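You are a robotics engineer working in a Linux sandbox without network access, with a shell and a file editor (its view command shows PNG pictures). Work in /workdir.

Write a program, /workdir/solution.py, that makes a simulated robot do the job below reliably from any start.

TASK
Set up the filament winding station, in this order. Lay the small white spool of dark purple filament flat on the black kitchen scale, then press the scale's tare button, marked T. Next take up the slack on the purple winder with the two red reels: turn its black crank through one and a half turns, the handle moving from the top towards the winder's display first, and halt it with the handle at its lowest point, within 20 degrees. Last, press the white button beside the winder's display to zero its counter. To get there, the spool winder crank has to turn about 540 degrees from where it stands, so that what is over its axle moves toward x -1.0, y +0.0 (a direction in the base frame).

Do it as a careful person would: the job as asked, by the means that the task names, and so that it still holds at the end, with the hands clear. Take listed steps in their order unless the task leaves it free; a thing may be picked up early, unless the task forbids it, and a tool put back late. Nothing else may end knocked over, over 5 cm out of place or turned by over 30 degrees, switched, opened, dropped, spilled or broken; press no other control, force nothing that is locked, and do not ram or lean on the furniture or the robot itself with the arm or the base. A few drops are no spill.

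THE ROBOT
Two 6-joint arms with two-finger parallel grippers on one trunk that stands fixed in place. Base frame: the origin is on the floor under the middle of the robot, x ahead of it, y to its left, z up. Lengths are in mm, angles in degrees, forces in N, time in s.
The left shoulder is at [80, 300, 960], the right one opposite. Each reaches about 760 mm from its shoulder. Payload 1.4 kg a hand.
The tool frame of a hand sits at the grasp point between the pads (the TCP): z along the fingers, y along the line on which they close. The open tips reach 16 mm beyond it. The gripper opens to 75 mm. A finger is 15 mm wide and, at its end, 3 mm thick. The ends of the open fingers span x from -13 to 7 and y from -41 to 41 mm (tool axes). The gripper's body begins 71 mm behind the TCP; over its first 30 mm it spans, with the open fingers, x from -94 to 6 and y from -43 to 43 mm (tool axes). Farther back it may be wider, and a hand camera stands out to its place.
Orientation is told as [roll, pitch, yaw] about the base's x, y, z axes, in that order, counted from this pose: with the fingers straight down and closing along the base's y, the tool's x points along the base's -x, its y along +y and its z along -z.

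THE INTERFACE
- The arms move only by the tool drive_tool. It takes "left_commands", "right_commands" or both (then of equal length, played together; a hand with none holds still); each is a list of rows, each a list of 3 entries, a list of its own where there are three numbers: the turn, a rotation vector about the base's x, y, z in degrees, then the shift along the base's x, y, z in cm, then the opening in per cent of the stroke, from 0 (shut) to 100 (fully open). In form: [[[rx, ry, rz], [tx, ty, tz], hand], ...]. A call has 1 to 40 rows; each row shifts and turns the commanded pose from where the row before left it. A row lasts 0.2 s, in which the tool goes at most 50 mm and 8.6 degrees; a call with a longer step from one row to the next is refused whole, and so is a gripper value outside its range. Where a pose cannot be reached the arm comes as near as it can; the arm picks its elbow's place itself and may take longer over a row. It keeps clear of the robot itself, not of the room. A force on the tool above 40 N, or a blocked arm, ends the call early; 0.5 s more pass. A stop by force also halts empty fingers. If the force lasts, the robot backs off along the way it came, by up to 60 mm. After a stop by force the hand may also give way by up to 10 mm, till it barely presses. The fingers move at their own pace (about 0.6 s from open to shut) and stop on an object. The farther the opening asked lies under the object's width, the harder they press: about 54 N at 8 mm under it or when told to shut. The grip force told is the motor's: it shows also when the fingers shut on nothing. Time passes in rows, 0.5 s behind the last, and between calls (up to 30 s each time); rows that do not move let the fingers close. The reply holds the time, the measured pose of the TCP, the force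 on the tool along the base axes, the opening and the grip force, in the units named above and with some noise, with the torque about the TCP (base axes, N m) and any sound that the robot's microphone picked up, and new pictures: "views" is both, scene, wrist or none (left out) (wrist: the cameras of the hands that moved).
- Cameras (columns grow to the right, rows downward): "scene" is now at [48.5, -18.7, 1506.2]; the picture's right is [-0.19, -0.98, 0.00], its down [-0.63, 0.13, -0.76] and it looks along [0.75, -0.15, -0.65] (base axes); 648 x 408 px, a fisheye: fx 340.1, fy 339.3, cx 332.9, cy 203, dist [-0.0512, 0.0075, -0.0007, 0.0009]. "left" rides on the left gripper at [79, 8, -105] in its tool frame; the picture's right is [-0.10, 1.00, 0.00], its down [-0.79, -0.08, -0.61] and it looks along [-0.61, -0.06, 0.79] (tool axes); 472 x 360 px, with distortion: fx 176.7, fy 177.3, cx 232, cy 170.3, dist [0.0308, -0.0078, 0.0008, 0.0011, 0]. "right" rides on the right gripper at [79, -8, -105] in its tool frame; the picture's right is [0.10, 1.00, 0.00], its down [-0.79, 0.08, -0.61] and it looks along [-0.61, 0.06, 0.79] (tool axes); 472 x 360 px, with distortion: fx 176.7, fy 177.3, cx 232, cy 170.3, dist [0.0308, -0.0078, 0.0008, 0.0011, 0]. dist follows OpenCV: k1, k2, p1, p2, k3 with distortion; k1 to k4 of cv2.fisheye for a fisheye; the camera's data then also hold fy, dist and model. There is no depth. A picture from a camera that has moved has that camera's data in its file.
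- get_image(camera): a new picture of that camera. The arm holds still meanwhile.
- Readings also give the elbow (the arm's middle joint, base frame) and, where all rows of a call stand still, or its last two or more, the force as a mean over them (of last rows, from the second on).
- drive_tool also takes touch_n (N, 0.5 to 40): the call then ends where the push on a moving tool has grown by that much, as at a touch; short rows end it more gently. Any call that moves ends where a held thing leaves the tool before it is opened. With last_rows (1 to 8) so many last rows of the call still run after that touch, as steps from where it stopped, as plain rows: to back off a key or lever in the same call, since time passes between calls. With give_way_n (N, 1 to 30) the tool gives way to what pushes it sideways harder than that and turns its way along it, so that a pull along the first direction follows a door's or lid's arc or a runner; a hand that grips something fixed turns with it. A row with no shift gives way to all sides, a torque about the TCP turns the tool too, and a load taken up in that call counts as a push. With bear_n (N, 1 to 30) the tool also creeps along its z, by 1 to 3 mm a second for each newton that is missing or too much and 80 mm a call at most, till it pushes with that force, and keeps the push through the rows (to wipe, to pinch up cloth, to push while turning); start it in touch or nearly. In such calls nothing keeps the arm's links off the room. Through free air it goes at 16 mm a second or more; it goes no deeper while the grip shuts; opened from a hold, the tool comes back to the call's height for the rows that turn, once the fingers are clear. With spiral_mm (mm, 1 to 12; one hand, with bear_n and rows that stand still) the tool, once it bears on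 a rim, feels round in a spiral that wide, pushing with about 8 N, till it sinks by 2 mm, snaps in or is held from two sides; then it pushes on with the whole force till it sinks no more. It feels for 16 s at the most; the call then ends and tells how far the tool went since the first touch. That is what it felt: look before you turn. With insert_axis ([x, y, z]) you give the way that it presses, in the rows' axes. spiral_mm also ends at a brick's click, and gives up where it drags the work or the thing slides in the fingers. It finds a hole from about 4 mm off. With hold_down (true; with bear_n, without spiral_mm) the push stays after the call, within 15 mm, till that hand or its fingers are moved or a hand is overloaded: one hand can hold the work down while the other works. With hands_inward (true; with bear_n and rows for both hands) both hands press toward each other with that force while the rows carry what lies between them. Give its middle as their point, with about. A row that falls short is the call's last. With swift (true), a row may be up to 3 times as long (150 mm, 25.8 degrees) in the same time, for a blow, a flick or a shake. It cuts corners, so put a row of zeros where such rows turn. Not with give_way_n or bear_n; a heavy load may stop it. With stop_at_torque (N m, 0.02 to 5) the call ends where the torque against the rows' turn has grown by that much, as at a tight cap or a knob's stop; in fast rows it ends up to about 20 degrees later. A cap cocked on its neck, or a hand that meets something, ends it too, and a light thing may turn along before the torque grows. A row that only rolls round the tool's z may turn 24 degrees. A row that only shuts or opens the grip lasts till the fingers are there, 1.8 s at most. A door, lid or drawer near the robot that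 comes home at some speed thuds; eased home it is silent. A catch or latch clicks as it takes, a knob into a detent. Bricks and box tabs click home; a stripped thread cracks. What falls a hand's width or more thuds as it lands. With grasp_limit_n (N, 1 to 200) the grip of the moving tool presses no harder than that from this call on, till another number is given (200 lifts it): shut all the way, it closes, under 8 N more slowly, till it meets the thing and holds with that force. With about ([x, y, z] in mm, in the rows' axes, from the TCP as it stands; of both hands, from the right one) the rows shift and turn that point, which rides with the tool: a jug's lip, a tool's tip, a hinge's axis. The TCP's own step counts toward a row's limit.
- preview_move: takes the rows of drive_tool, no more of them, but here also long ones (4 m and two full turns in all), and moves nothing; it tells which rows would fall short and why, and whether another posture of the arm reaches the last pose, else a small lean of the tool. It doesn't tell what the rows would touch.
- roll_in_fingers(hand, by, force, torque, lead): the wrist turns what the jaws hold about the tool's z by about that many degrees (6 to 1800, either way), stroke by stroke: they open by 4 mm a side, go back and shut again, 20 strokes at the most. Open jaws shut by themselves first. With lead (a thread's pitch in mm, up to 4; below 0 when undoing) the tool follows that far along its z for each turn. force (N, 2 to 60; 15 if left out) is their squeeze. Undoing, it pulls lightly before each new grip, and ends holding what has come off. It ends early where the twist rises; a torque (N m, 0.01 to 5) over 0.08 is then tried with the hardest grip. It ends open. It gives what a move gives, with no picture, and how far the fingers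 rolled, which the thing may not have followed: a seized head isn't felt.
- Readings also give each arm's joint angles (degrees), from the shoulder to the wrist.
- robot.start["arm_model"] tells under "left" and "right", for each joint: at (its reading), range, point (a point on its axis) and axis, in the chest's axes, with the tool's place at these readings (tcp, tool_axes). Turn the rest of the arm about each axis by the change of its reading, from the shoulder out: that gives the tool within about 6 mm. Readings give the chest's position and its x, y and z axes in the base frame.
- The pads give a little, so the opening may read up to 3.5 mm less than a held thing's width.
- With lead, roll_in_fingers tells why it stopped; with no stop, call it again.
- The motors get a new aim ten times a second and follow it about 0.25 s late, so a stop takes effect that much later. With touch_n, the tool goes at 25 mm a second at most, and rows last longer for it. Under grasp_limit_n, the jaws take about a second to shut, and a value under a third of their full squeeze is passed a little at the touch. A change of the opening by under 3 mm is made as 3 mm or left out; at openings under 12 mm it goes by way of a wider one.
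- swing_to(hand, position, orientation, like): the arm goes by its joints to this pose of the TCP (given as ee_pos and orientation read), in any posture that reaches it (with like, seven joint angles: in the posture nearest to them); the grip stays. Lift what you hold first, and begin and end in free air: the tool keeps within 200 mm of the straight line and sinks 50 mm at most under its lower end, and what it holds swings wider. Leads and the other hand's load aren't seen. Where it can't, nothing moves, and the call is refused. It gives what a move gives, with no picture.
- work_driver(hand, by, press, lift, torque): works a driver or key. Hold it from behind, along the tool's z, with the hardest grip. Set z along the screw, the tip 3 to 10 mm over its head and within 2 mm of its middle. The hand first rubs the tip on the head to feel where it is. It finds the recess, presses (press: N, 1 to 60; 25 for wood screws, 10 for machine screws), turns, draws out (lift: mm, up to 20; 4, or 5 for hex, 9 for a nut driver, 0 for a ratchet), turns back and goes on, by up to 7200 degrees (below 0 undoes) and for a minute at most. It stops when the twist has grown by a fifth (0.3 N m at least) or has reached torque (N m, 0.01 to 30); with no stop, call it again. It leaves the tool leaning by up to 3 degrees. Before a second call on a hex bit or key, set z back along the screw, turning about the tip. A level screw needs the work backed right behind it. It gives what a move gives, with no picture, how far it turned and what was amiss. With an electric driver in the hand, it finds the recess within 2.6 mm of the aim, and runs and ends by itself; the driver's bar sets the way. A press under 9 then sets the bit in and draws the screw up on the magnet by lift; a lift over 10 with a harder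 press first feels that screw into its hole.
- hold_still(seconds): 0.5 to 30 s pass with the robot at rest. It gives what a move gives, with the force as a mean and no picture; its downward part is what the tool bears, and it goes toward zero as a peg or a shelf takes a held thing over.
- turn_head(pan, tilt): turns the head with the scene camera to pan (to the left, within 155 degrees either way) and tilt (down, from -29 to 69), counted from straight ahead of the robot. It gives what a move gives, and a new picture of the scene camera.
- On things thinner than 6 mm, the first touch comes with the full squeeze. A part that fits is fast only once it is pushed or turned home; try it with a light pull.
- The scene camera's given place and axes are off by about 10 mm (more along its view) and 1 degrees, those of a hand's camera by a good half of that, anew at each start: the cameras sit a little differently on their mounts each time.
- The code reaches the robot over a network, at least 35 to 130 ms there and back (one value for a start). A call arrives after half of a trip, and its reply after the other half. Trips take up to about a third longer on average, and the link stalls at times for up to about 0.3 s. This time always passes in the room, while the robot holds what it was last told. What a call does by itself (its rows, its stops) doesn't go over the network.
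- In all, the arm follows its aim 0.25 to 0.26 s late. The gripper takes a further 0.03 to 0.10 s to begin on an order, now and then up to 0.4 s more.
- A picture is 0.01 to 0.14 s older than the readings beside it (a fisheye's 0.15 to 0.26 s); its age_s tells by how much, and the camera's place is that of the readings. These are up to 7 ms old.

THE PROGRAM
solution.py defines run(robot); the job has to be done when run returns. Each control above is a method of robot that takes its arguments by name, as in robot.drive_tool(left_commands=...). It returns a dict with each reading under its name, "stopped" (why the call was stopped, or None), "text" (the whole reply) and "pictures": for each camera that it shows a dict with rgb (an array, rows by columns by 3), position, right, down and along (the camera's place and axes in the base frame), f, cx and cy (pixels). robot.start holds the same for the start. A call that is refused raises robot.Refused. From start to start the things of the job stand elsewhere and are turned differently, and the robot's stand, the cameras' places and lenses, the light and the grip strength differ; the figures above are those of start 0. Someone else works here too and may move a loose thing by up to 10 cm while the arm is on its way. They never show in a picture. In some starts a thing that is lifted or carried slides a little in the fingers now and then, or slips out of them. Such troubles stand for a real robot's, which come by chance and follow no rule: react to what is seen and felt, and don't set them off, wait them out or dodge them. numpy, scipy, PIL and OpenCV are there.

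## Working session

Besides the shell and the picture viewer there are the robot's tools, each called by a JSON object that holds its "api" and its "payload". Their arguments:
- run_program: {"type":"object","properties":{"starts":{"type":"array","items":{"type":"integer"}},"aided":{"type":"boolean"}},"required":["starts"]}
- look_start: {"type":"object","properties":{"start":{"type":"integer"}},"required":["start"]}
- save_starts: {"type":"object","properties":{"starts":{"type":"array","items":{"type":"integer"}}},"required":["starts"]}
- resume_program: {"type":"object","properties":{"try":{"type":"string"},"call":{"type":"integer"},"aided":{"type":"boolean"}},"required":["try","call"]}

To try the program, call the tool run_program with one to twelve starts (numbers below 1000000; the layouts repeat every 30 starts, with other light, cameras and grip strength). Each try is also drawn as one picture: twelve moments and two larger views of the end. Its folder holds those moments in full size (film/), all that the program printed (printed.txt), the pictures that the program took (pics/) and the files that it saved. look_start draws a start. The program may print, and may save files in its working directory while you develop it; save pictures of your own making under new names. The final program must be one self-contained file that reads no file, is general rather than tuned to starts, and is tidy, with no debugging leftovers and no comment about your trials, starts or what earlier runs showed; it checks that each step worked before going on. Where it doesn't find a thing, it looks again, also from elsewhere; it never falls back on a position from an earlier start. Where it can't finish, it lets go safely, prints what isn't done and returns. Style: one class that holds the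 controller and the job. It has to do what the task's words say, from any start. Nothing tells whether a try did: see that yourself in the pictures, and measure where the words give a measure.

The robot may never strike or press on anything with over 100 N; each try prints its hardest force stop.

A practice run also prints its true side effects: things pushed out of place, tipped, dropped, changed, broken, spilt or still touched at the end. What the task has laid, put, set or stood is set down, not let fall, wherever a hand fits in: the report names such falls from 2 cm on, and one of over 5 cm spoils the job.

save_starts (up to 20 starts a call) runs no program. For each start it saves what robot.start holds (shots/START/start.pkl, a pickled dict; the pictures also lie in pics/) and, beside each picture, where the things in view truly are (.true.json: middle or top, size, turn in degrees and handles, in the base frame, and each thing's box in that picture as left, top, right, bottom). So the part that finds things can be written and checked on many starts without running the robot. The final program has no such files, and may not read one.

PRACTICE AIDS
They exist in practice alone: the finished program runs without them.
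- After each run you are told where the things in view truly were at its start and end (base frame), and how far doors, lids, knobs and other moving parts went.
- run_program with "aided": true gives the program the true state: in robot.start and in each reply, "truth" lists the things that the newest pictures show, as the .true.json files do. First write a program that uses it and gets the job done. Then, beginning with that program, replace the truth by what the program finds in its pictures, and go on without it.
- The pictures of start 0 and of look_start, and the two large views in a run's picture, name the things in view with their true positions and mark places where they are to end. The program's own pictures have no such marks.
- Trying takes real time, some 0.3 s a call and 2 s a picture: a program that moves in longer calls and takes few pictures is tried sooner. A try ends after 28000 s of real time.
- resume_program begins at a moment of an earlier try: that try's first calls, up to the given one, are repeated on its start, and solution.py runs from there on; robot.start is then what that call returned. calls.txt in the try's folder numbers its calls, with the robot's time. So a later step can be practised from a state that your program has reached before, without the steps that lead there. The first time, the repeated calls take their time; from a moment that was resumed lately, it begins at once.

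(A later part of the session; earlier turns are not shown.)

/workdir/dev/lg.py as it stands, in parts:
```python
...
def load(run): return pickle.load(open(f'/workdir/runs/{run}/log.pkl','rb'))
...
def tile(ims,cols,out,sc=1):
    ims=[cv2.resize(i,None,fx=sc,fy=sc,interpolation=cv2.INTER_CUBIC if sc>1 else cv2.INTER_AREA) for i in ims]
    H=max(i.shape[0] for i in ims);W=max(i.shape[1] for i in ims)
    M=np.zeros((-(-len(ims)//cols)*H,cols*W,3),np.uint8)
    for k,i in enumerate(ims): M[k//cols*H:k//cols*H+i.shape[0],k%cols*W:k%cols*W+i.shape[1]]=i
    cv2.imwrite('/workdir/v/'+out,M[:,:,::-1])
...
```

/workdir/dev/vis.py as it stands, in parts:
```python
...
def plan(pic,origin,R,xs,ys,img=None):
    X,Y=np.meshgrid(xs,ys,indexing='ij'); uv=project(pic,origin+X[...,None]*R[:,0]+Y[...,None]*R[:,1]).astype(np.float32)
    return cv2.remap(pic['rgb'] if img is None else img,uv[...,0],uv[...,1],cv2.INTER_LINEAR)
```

View /workdir/v/a.png

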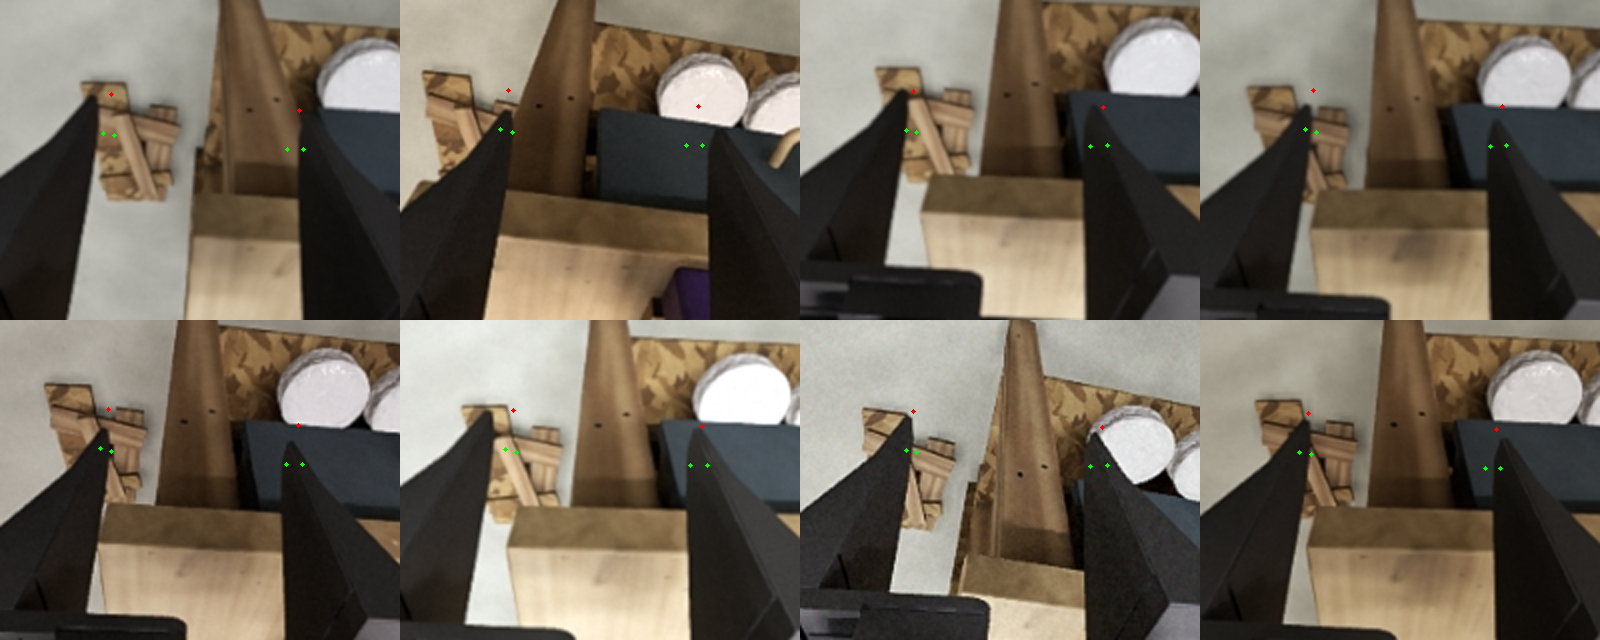

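```bash
cd /workdir/dev; cat > tips.py <<'E'
from vis import *; from lg import *; from ctl import rot,DOWN
# picture resampled in the plane through the nominal tips, square to the view
A=np.array([0.79,0,0.613]); Y=np.array([0,1.,0])
def tipview(d,h):
    p=d['pictures'][h]; R=rot('xyz',d[h+'_orientation'])@DOWN; t=np.array(d[h+'_ee_pos'])
    return p,R,t
out=[];res={}
for h in('left','right'):
    st=[]
    for s in range(40):
        d=pickle.load(open(f'../shots/{s}/start.pkl','rb')); p,R,t=tipview(d,h)
        g=np.log(p['rgb'].astype(np.float32).mean(2)+15)
        st.append(plan(p,t+R@[4,0,13.5],np.c_[R@A,R@Y],np.arange(-45,25,.25),np.arange(-85,85,.25),g))
    for side,(a,b) in enumerate(((40,300),(380,640))):
        ref=np.mean([x[:,a:b] for x in st],0)
        for it in range(4):
            al=[];sh=[]
            gx=lambda i:np.dstack([cv2.Sobel(cv2.GaussianBlur(i,(0,0),2),-1,1,0),cv2.Sobel(cv2.GaussianBlur(i,(0,0),2),-1,0,1)])
            tp=gx(ref)[80:200,80:180]
            for x in st:
                m=cv2.matchTemplate(gx(x[:,a:b]),tp,cv2.TM_CCORR)[30:130,30:130]; r,c=np.unravel_index(m.argmax(),m.shape); sh.append((r-50,c-50))
            sh=np.array(sh,float); sh-=sh.mean(0)
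            ref=np.mean([cv2.warpAffine(x[:,a:b],np.float32([[1,0,-c],[0,1,-r]]),(b-a,x.shape[0]),borderMode=cv2.BORDER_REPLICATE) for x,(r,c) in zip(st,sh)],0)
        print(h,side,'sd mm',sh.std(0)/4,'max',np.abs(sh).max(0)/4); res[h,side]=sh/4
        for row in (180,176,172,168,160,150,140,120,100,80):
            pr=cv2.GaussianBlur(ref,(0,0),1)[row]; g=np.gradient(pr); c=np.argmin(ref[170,100:160])+100
            print('   a %.1f  y %.1f %.1f'%(row/4-45,(a+20+np.argmin(g[20:-20]))/4-85,(a+20+np.argmax(g[20:-20]))/4-85),end=';')
        col=np.argmin(ref[176,100:160])+100; print('\n tip',(np.argmax(np.gradient(ref[:,col])[150:])+150)/4-45,(a+col)/4-85)
        out.append(np.dstack([np.clip((ref-3.2)*120,0,255).astype(np.uint8)]*3))
    print('sep sd',(res[h,1]-res[h,0]).std(0))
tile(out,4,'a.png')
E
python3 tips.py
```

```text
left 0 sd mm [5.  5.9] max [12.2 10.9]
   a 0.0  y -46.0 -43.8;   a -1.0  y -46.8 -44.2;   a -2.0  y -47.2 -44.8;   a -3.0  y -47.8 -45.2;   a -5.0  y -49.0 -46.5;   a -7.5  y -50.5 -47.8;   a -10.0  y -52.0 -49.2;   a -15.0  y -55.0 -51.8;   a -20.0  y -58.2 -39.5;   a -25.0  y -44.2 -40.8;
 tip 3.25 -45.25
left 1 sd mm [5.7 3. ] max [16.6  8.8]
   a 0.0  y 37.0 43.2;   a -1.0  y 37.0 44.0;   a -2.0  y 36.8 44.2;   a -3.0  y 36.8 28.0;   a -5.0  y 36.5 46.8;   a -7.5  y 36.5 48.2;   a -10.0  y 36.5 50.0;   a -15.0  y 36.8 54.0;   a -20.0  y 37.0 59.2;   a -25.0  y 37.0 47.2;
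 tip 12.0 38.25
sep sd [8.4 6.4]
right 0 sd mm [4.2 4. ] max [10.4  8.9]
   a 0.0  y -41.5 -37.8;   a -1.0  y -42.2 -37.5;   a -2.0  y -43.0 -37.5;   a -3.0  y -43.8 -37.2;   a -5.0  y -45.0 -37.0;   a -7.5  y -46.8 -36.8;   a -10.0  y -48.5 -36.8;   a -15.0  y -52.0 -37.0;   a -20.0  y -57.0 -37.2;   a -25.0  y -62.8 -37.2;
 tip 1.0 -40.5
right 1 sd mm [4.8 5.1] max [12.2 12. ]
   a 0.0  y 37.8 21.0;   a -1.0  y 37.5 26.0;   a -2.0  y 37.5 43.0;   a -3.0  y 37.5 23.8;   a -5.0  y 37.2 24.0;   a -7.5  y 36.8 24.8;   a -10.0  y 36.5 25.0;   a -15.0  y 36.8 26.2;   a -20.0  y 37.0 28.0;   a -25.0  y 37.2 29.2;
 tip 4.0 40.25
sep sd [5.5 5.6]
```

View /workdir/v/a.png

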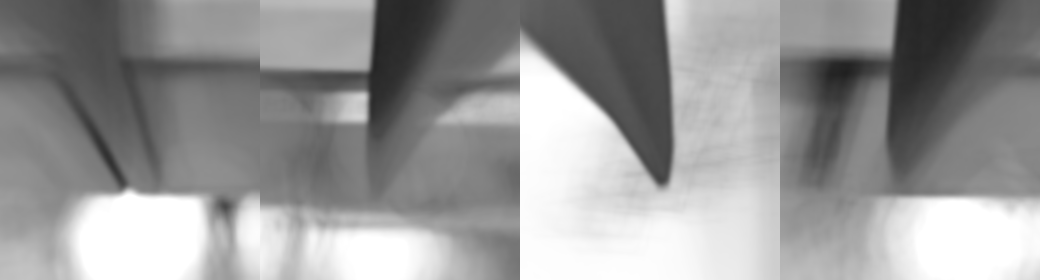

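```bash
cd /workdir; ls; ls dev runs; cat dev/ctl.py
```

```text
dev
pics
runs
shots
solution.py
start0
v
dev:
__pycache__
ctl.py
ident.py
kin.py
lg.py
mont.py
reach.py
reach2.py
reach3.py
reach4.py
summ.py
tile.py
tips.py
vis.py
xlib.py

runs:
002_start1
004_start0
005_start0
006_start0
006_start31
007_start0
008_start4
009_start1
009_start4
import numpy as np, pickle
from scipy.spatial.transform import Rotation
np.set_printoptions(precision=1,suppress=True,linewidth=200)
DOWN = np.diag([-1.0, 1.0, -1.0])
UP = np.array([0.0, 0.0, 1.0])
JOINTS = [0, 1, 3, 4, 5, 6]
STIFFNESS = np.array([80.0, 80.0, 80.0, 10.0, 10.0, 10.0])
DEADBAND = np.array([0.2, 0.65, 0.6, 0.45, 0.37, 0.3])
def rot(axis, deg): return Rotation.from_euler(axis, deg, degrees=True).as_matrix()
def turn_between(a, b): return Rotation.from_matrix(b @ a.T).as_rotvec(degrees=True)
def ori(head, tilt, roll=0): return rot('z', head) @ rot('y', -tilt) @ rot('z', roll) @ DOWN
def crankR(tilt, psi, side=1): return rot('y', -tilt) @ rot('x', psi) @ rot('z', -90*side) @ DOWN
class Halt(Exception): pass
class C:
    def __init__(self, robot):
        self.robot = robot; self.now = robot.start; self.log=[robot.start]; self.T={}
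        self.model = {}; self.aim = {}; self.bias = {}; self.grip = {}; self.way={}; self.load={}
        chest = np.array(self.now['chest position']); axes = np.array(self.now['chest axes']).T
        for hand in ('left', 'right'):
            m = robot.start['arm_model'][hand]
            ax = np.array(m['axis'])[JOINTS] @ axes.T
            self.model[hand] = dict(at=np.array(m['at'])[JOINTS], range=np.array(m['range'])[JOINTS],
                point=np.array(m['point'])[JOINTS] @ axes.T + chest, axis=ax/np.linalg.norm(ax, axis=1)[:, None],
                tcp=axes @ m['tcp'] + chest, frame=Rotation.from_matrix(axes @ np.array(m['tool_axes']).T).as_matrix())
            self.aim[hand] = self.pose(hand); self.bias[hand] = np.zeros(6); self.grip[hand] = 100; self.way[hand]=np.zeros(6); self.load[hand]=np.zeros(3)
        self.note(robot.start)
    def note(self,rep):
        self.now=rep; self.log.append(rep)
        for t in rep.get('truth') or []:
            o=self.T.get(t['name'])
            if o and 'foot_top_z' in t and np.linalg.norm(np.subtract(o['centre'],t['centre']))>4 and self.now['left_grasp_force']<5: print('   MOVED',t['name'],o['centre'],t['centre'],t['yaw'],t['tilt'],'hand',self.now['left_ee_pos'],self.now['clock'])
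            self.T[t['name']]=t
        for l in rep['text'].split('\n'):
            k=l.split(':')[0]
            if not any(w in k for w in('clock','ee_pos','orientation','wrist_force','ft_torque','finger_gap','grasp_force','joint angles','elbow','joints allow','chest','head pan','mean force','stops so far','taken')): print('   >>',l)
        return rep
    def pose(self, hand):
        return np.array(self.now[hand+'_ee_pos']), rot('xyz', self.now[hand+'_orientation']) @ DOWN
    def forward(self, hand, q):
        m = self.model[hand]; R, t = np.eye(3), np.zeros(3); pts, axs = [], []
        turns = Rotation.from_rotvec(m['axis']*np.radians(q-m['at'])[:, None]).as_matrix()
        for point, axis, turn in zip(m['point'], m['axis'], turns):
            pts.append(R @ point + t); axs.append(R @ axis)
            t = t + R @ (point - turn @ point); R = R @ turn
        p = R @ m['tcp'] + t
        return p, R @ m['frame'], np.vstack([np.cross(axs, p-np.array(pts)).T, np.array(axs).T])
    def inverse(self, hand, p, R, q):
        lo, hi = self.model[hand]['range'].T + np.array([[1.5], [-1.5]]); lo[2] = 20
        w = np.array([1, 1, 1, 200, 200, 200.])
        for _ in range(60):
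            pp, RR, J = self.forward(hand, q)
            e = w*np.r_[p-pp, np.radians(turn_between(RR, R))]
            if np.linalg.norm(e) < 0.03: break
            J = J*w[:, None]
            dq = np.degrees(np.linalg.solve(J.T@J+25*np.eye(6), J.T@e))
            q = np.clip(q+dq*min(1, 15/np.abs(dq).max()), lo, hi)
        return q, np.linalg.norm(e)
    def joints(self, hand):
        return self.inverse(hand, *self.pose(hand), np.array(self.now[hand+'_joint angles'])[JOINTS])[0]
    def flex(self, hand, q, force):
        return np.degrees(self.forward(hand, q)[2][:3].T @ force/1000/STIFFNESS)
    def send(self, hand, qs, rest=0, **kw):
        lo, hi = self.model[hand]['range'].T + np.array([[1.], [-1.]]); lo[2] = 19
        p0, R0 = self.aim[hand]; rows = []
        for q in qs:
            p, R, _ = self.forward(hand, np.clip(q, lo, hi))
            rv, d = turn_between(R0, R), p-p0
            n = int(max(1, np.ceil(np.linalg.norm(d)/48), np.ceil(np.linalg.norm(rv)/8.3)))
            rows += [[(rv/n).tolist(), (d/n/10).tolist(), self.grip[hand]]]*n
            p0, R0 = p, R
        rows += [[[0, 0, 0], [0, 0, 0], self.grip[hand]]]*rest
        for i in range(0, len(rows), 40):
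            rep=self.robot.drive_tool(**{hand+'_commands': rows[i:i+40]}, **kw); rep['sent']=(hand,rows[i:i+40],kw); self.note(rep)
            if self.now['stopped'] or 'out of reach' in self.now['text']:
                self.aim[hand] = self.pose(hand); return False
        self.aim[hand] = p0, R0
        return True
    def follow(self, hand, poses, forces=None, learn=True, rest=0, **kw):
        q = start = self.joints(hand); qs = []; way = self.way[hand]
        for i, (p, R) in enumerate(poses):
            new, miss = self.inverse(hand, p, R, q)
            if miss > 6: raise Halt(f'out of reach {p} {miss}')
            way = np.clip(way+(new-q)/0.1, -1, 1); q = new
            extra = DEADBAND*way+self.flex(hand, q, self.load[hand]+(0 if forces is None else forces[i]))
            qs.append(q+extra+self.bias[hand])
        ok = self.send(hand, qs, rest, **kw)
        got = self.joints(hand); moved = np.abs(got-start) > 0.12
        self.way[hand] = np.where(moved,way,self.way[hand])
        if ok and learn:
            self.bias[hand] = np.clip(self.bias[hand]+0.6*(q-got), -3, 3)
        self.qerr=got-q
        return ok
    def line(self, hand, p, R, step=25):
        p0, R0 = self.pose(hand); rv = turn_between(R0, R)
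        n = int(max(2, np.ceil(np.linalg.norm(p-p0)/step), np.ceil(np.linalg.norm(rv)/6)))
        return [(p0+(p-p0)*s, Rotation.from_rotvec(rv*s, degrees=True).as_matrix()@R0) for s in np.arange(1, n+1)/n]
    def move(self, hand, p, R, step=25, within=None, grip=None, tag='move', **kw):
        p = np.array(p, float)
        if grip is not None: self.grip[hand] = grip
        for k in range(5):
            ok = self.follow(hand, self.line(hand, p, R, step), **kw)
            self.show(hand,tag,p,R)
            if not ok or within is None or np.linalg.norm(self.pose(hand)[0]-p) < within: break
        return ok
    def fingers(self,hand,grip,rest=5,**kw):
        self.grip[hand]=grip; self.send(hand,[],rest,**kw); self.show(hand,'fingers')
    def look(self,tag,*cams):
        for c in cams:
            rep=self.robot.get_image(camera=c)
            if 'left_ee_pos' not in rep: rep={**self.now,**rep}
            rep['tag']=tag; self.note(rep); rep['T']=dict(self.T)
    def show(s,h,tag,p=None,R=None):
        a,A=s.pose(h); e=''
        if p is not None: e=f'err {a-p} {turn_between(R,A)}'
        print(len(s.log)-2,tag,a,e,'F',s.now[h+'_wrist_force'],'gap',s.now[h+'_finger_gap'],s.now[h+'_grasp_force'])
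    def save(s): pickle.dump(s.log,open('log.pkl','wb'))
    def tilt_for(self,hand,p,head,least):
        q=np.array([0,40,60,40,90,0.])
        for tilt in range(least,85):
            q,miss=self.inverse(hand,p,ori(head,tilt),q)
            if miss<1 and q[2]>29 and q[3]<84: return tilt
        raise Halt('reach')
```

```bash
cd /workdir; cat solution.py; cat dev/vis.py; cat dev/lg.py
```

```text
import sys; sys.path.insert(0,'/workdir/dev')
from ctl import *
def run(robot):
    x=C(robot)
    try: job(x,x.T)
    finally: x.save()
def press(x,H,b,R,name,tag):
    tip=np.array([6,0,16]); T=x.T
    x.move(H,b+[0,0,75]-R@tip,R,grip=100); x.look(tag+'open',H)
    x.fingers(H,0,4); x.look(tag+'1',H)
    x.move(H,b+[0,0,35]-R@tip,R,within=2); x.look(tag+'2',H)
    x.move(H,b+[0,0,12]-R@tip,R,within=1.5,step=6); x.look(tag+'3',H)
    for f in (0,2,4,6,8):
        x.follow(H,[(b-R@tip,R)]*2,[-UP*f]*2,learn=False); x.show(H,f'press {f}',b-R@tip,R); x.look(tag+f'f{f}',H); print(T[name]['now'])
    x.follow(H,[(b-R@tip,R)]*2,[-UP*4,-UP*0],learn=False)
    x.move(H,b+[0,0,50]-R@tip,R); x.look(tag+'after',H)
def job(x,T):
    L,H='left','right'
    for h,s in((L,1),(H,-1)):
        x.move(h,(390,300*s,975),ori(0,0)); x.move(h,(320,500*s,985),ori(37*s,5))
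    rep=x.robot.turn_head(pan=0,tilt=45); rep['tag']='scene0'; x.note(rep); rep['T']=dict(T)
    x.move(L,(470,300,1010),ori(0,35))
    def spool(): return np.array(T['part-used spool']['centre'])+[0,47,12]
    pan=np.array(T['kitchen scale pan']['top'])
    for k,d in enumerate(([-40,0,110],[-12,0,45])):
        g=spool(); tilt=max(x.tilt_for(L,g+[0,0,30],0,38),x.tilt_for(L,pan+[0,47,55],0,38)); R=ori(0,tilt)
        x.move(L,g+d,R,within=3 if k else None); x.look(f'spool{k}',L,'scene')
    g=spool(); x.move(L,g+[0,0,28],R,within=2); x.look('spool2',L)
    x.move(L,g,R,step=7,within=2.5); x.look('spool3',L)
    x.fingers(L,0); x.load[L]=UP*3.1
    g=x.pose(L)[0]
    x.move(L,g+[0,0,38],R,step=8,within=4); x.look('held',L,'scene'); print(T['part-used spool'])
    pan=np.array(T['kitchen scale pan']['top']); t=np.array([pan[0],pan[1]+47,g[2]+18])
    x.move(L,(g+t)/2+[0,0,29],R,step=15); x.look('held1',L,'scene')
    x.move(L,t+[0,0,20],R,step=15,within=4); x.look('held2',L,'scene'); print(T['part-used spool'])
    x.follow(L,x.line(L,t,R,5),learn=False); x.load[L]=UP*0
    x.follow(L,[(t-UP*2,R)]*3,[UP*2,UP*1,UP*0],learn=False); x.show(L,'down'); x.look('down',L)
    x.fingers(L,100)
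    x.move(L,t+[0,0,40],R,step=8); x.look('placed',L)
    x.move(L,t+[-70,0,100],R); x.look('placed2',L,'scene')
    b=np.array(T['kitchen scale pan']['top'])+[-104,-55,3]
    press(x,L,b,ori(0,32),'kitchen scale tare button','T')
    x.move(L,(450,330,1010),ori(0,30)); x.move(L,(320,500,985),ori(37,5)); x.look('scene1','scene')
    piv=np.array(T['spool winder crank']['pivot']); c=piv+[0,-48,0]
    x.move(H,(450,c[1]-100,1030),ori(0,35))
    tilt=lambda ph:76-15*np.sin(np.radians(ph))+8*np.cos(np.radians(ph))
    at=lambda a:70*np.array([-np.sin(np.radians(a)),0,np.cos(np.radians(a))])
    D=6; PSI=22
    def held():
        p,R=x.pose(H); return p-R[:,2]*D
    R=crankR(65,PSI); hd=c+at(0)
    x.move(H,hd-R[:,2]*90,R); x.look('crank0',H,'scene')
    x.move(H,hd-R[:,2]*45,R,within=2); x.look('crank1',H)
    x.move(H,hd+R[:,2]*D,R,step=12,within=2)
    phi=0;F=1.5
    for k in range(20):
        span=min(38,540-phi); t0=tilt(phi+span/2)-span/2; R=crankR(t0,PSI)
        if k:
            R0=x.pose(H)[1]; rv=turn_between(R0,R)
            x.follow(H,[(c+at(phi)+Q[:,2]*D,Q) for Q in [Rotation.from_rotvec(rv*s,degrees=True).as_matrix()@R0 for s in np.arange(1,8)/7]])
        x.fingers(H,0,3,grasp_limit_n=200)
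        t=T['spool winder crank']; d=held()-c; a=np.degrees(np.arctan2(-d[0],d[2])); 
        print('  regrip phi %.0f true %.0f'%(a,t['now']),'h-t',held()-t['handles'][0],x.now['right_finger_gap'])
        poses=[];forces=[]
        for a in np.linspace(0,span,7)[1:]:
            R=crankR(t0+a,PSI); poses.append((c+at(phi+a)+R[:,2]*D,R)); forces.append(F*at(phi+a+90)/70)
        x.follow(H,poses,forces,learn=False); goal=phi+span
        d=held()-c; a=np.degrees(np.arctan2(-d[0],d[2])); phi+=(a-phi+180)%360-180
        F=np.clip(F+0.06*(goal-phi),0,6); t=T['spool winder crank']
        print('goal %.0f phi %.0f true %.0f F %.1f r %.1f'%(goal,phi,t['now'],F,np.hypot(d[0],d[2])),'h-t',held()-t['handles'][0],x.now['right_wrist_force'],x.now['right_finger_gap'])
        x.grip[H]=65; x.follow(H,[x.pose(H)]*2,learn=False)
        if phi>535: break
    R=x.pose(H)[1]
    x.move(H,x.pose(H)[0]-R[:,2]*70+[0,0,10],R,grip=100); x.look('crank2',H,'scene')
    x.move(H,(piv[0]-170,piv[1]-150,1010),ori(0,45)); x.look('crank3',H,'scene')
    press(x,H,piv+[-148,25,-86],ori(0,42),'spool winder zero button','Z')
    x.move(H,(piv[0]-220,piv[1]-100,1010),ori(0,35)); x.move(H,(320,-500,985),ori(-37,5)); x.look('scene2','scene')
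import numpy as np,cv2
from scipy.spatial.transform import Rotation
from scipy.ndimage import map_coordinates
def project(pic, points):
    d = np.asarray(points, float) - pic['position']
    x, y, z = d @ pic['right'], d @ pic['down'], d @ pic['along']
    k = pic['dist']
    if pic['model'] == 'fisheye':
        r = np.hypot(x, y) + 1e-9
        t = np.arctan2(r, z)
        s = t*(1+k[0]*t**2+k[1]*t**4+k[2]*t**6+k[3]*t**8)/r
        u, v = x*s, y*s
    else:
        z = np.maximum(z, np.hypot(x, y)/2+1e-9)
        x, y = x/z, y/z; r2 = x*x+y*y
        s = 1+k[0]*r2+k[1]*r2**2+k[4]*r2**3
        u = x*s+2*k[2]*x*y+k[3]*(r2+2*x*x); v = y*s+k[2]*(r2+2*y*y)+2*k[3]*x*y
    return np.stack([pic['f']*u+pic['cx'], pic['fy']*v+pic['cy']], -1)
def ray(pic, uv):
    K=np.array([[pic['f'],0,pic['cx']],[0,pic['fy'],pic['cy']],[0,0,1]]); uv=np.array(uv,float).reshape(-1,1,2)
    n=(cv2.fisheye.undistortPoints if pic['model']=='fisheye' else cv2.undistortPoints)(uv,K,np.array(pic['dist'],float)).reshape(-1,2)
    d=n[:,:1]*pic['right']+n[:,1:]*pic['down']+pic['along']; return d/np.linalg.norm(d,axis=1)[:,None]
def plan(pic,origin,R,xs,ys,img=None):
    X,Y=np.meshgrid(xs,ys,indexing='ij'); uv=project(pic,origin+X[...,None]*R[:,0]+Y[...,None]*R[:,1]).astype(np.float32)
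    return cv2.remap(pic['rgb'] if img is None else img,uv[...,0],uv[...,1],cv2.INTER_LINEAR)
import pickle,cv2,numpy as np,sys
def load(run): return pickle.load(open(f'/workdir/runs/{run}/log.pkl','rb'))
def shots(log):
    return {(r['tag'],c):(r,p) for r in log if 'tag' in r for c,p in r['pictures'].items()}
def tile(ims,cols,out,sc=1):
    ims=[cv2.resize(i,None,fx=sc,fy=sc,interpolation=cv2.INTER_CUBIC if sc>1 else cv2.INTER_AREA) for i in ims]
    H=max(i.shape[0] for i in ims);W=max(i.shape[1] for i in ims)
    M=np.zeros((-(-len(ims)//cols)*H,cols*W,3),np.uint8)
    for k,i in enumerate(ims): M[k//cols*H:k//cols*H+i.shape[0],k%cols*W:k%cols*W+i.shape[1]]=i
    cv2.imwrite('/workdir/v/'+out,M[:,:,::-1])
def up(p,tag=''):
    im=p['rgb'].copy() if p['model']=='fisheye' else p['rgb'][::-1,::-1].copy()
    cv2.putText(im,tag,(4,14),0,0.5,(255,255,0),1); return im
if __name__=='__main__':
    S=shots(load(sys.argv[1])); tile([up(S[tuple(a.split(':'))][1],a) for a in sys.argv[4:]],int(sys.argv[2]),'a.png',float(sys.argv[3]))
```

```bash
cd /workdir; python3 dev/lg.py 009_start1 3 1 spool0:left spool1:left spool2:left spool3:left held:left held1:left held2:left down:left placed:left placed2:left Topen:left T1:left; cp v/a.png v/a1.png;  python3 dev/lg.py 009_start1 3 1 T2:left T3:left Tafter:left crank0:right crank1:right crank2:right crank3:right Zopen:right Z1:right Z2:right Z3:right Zafter:right; cp v/a.png v/a2.png; python3 dev/lg.py 009_start1 2 1.3 scene0:scene held:scene scene1:scene scene2:scene
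```

```text
(no output)
```

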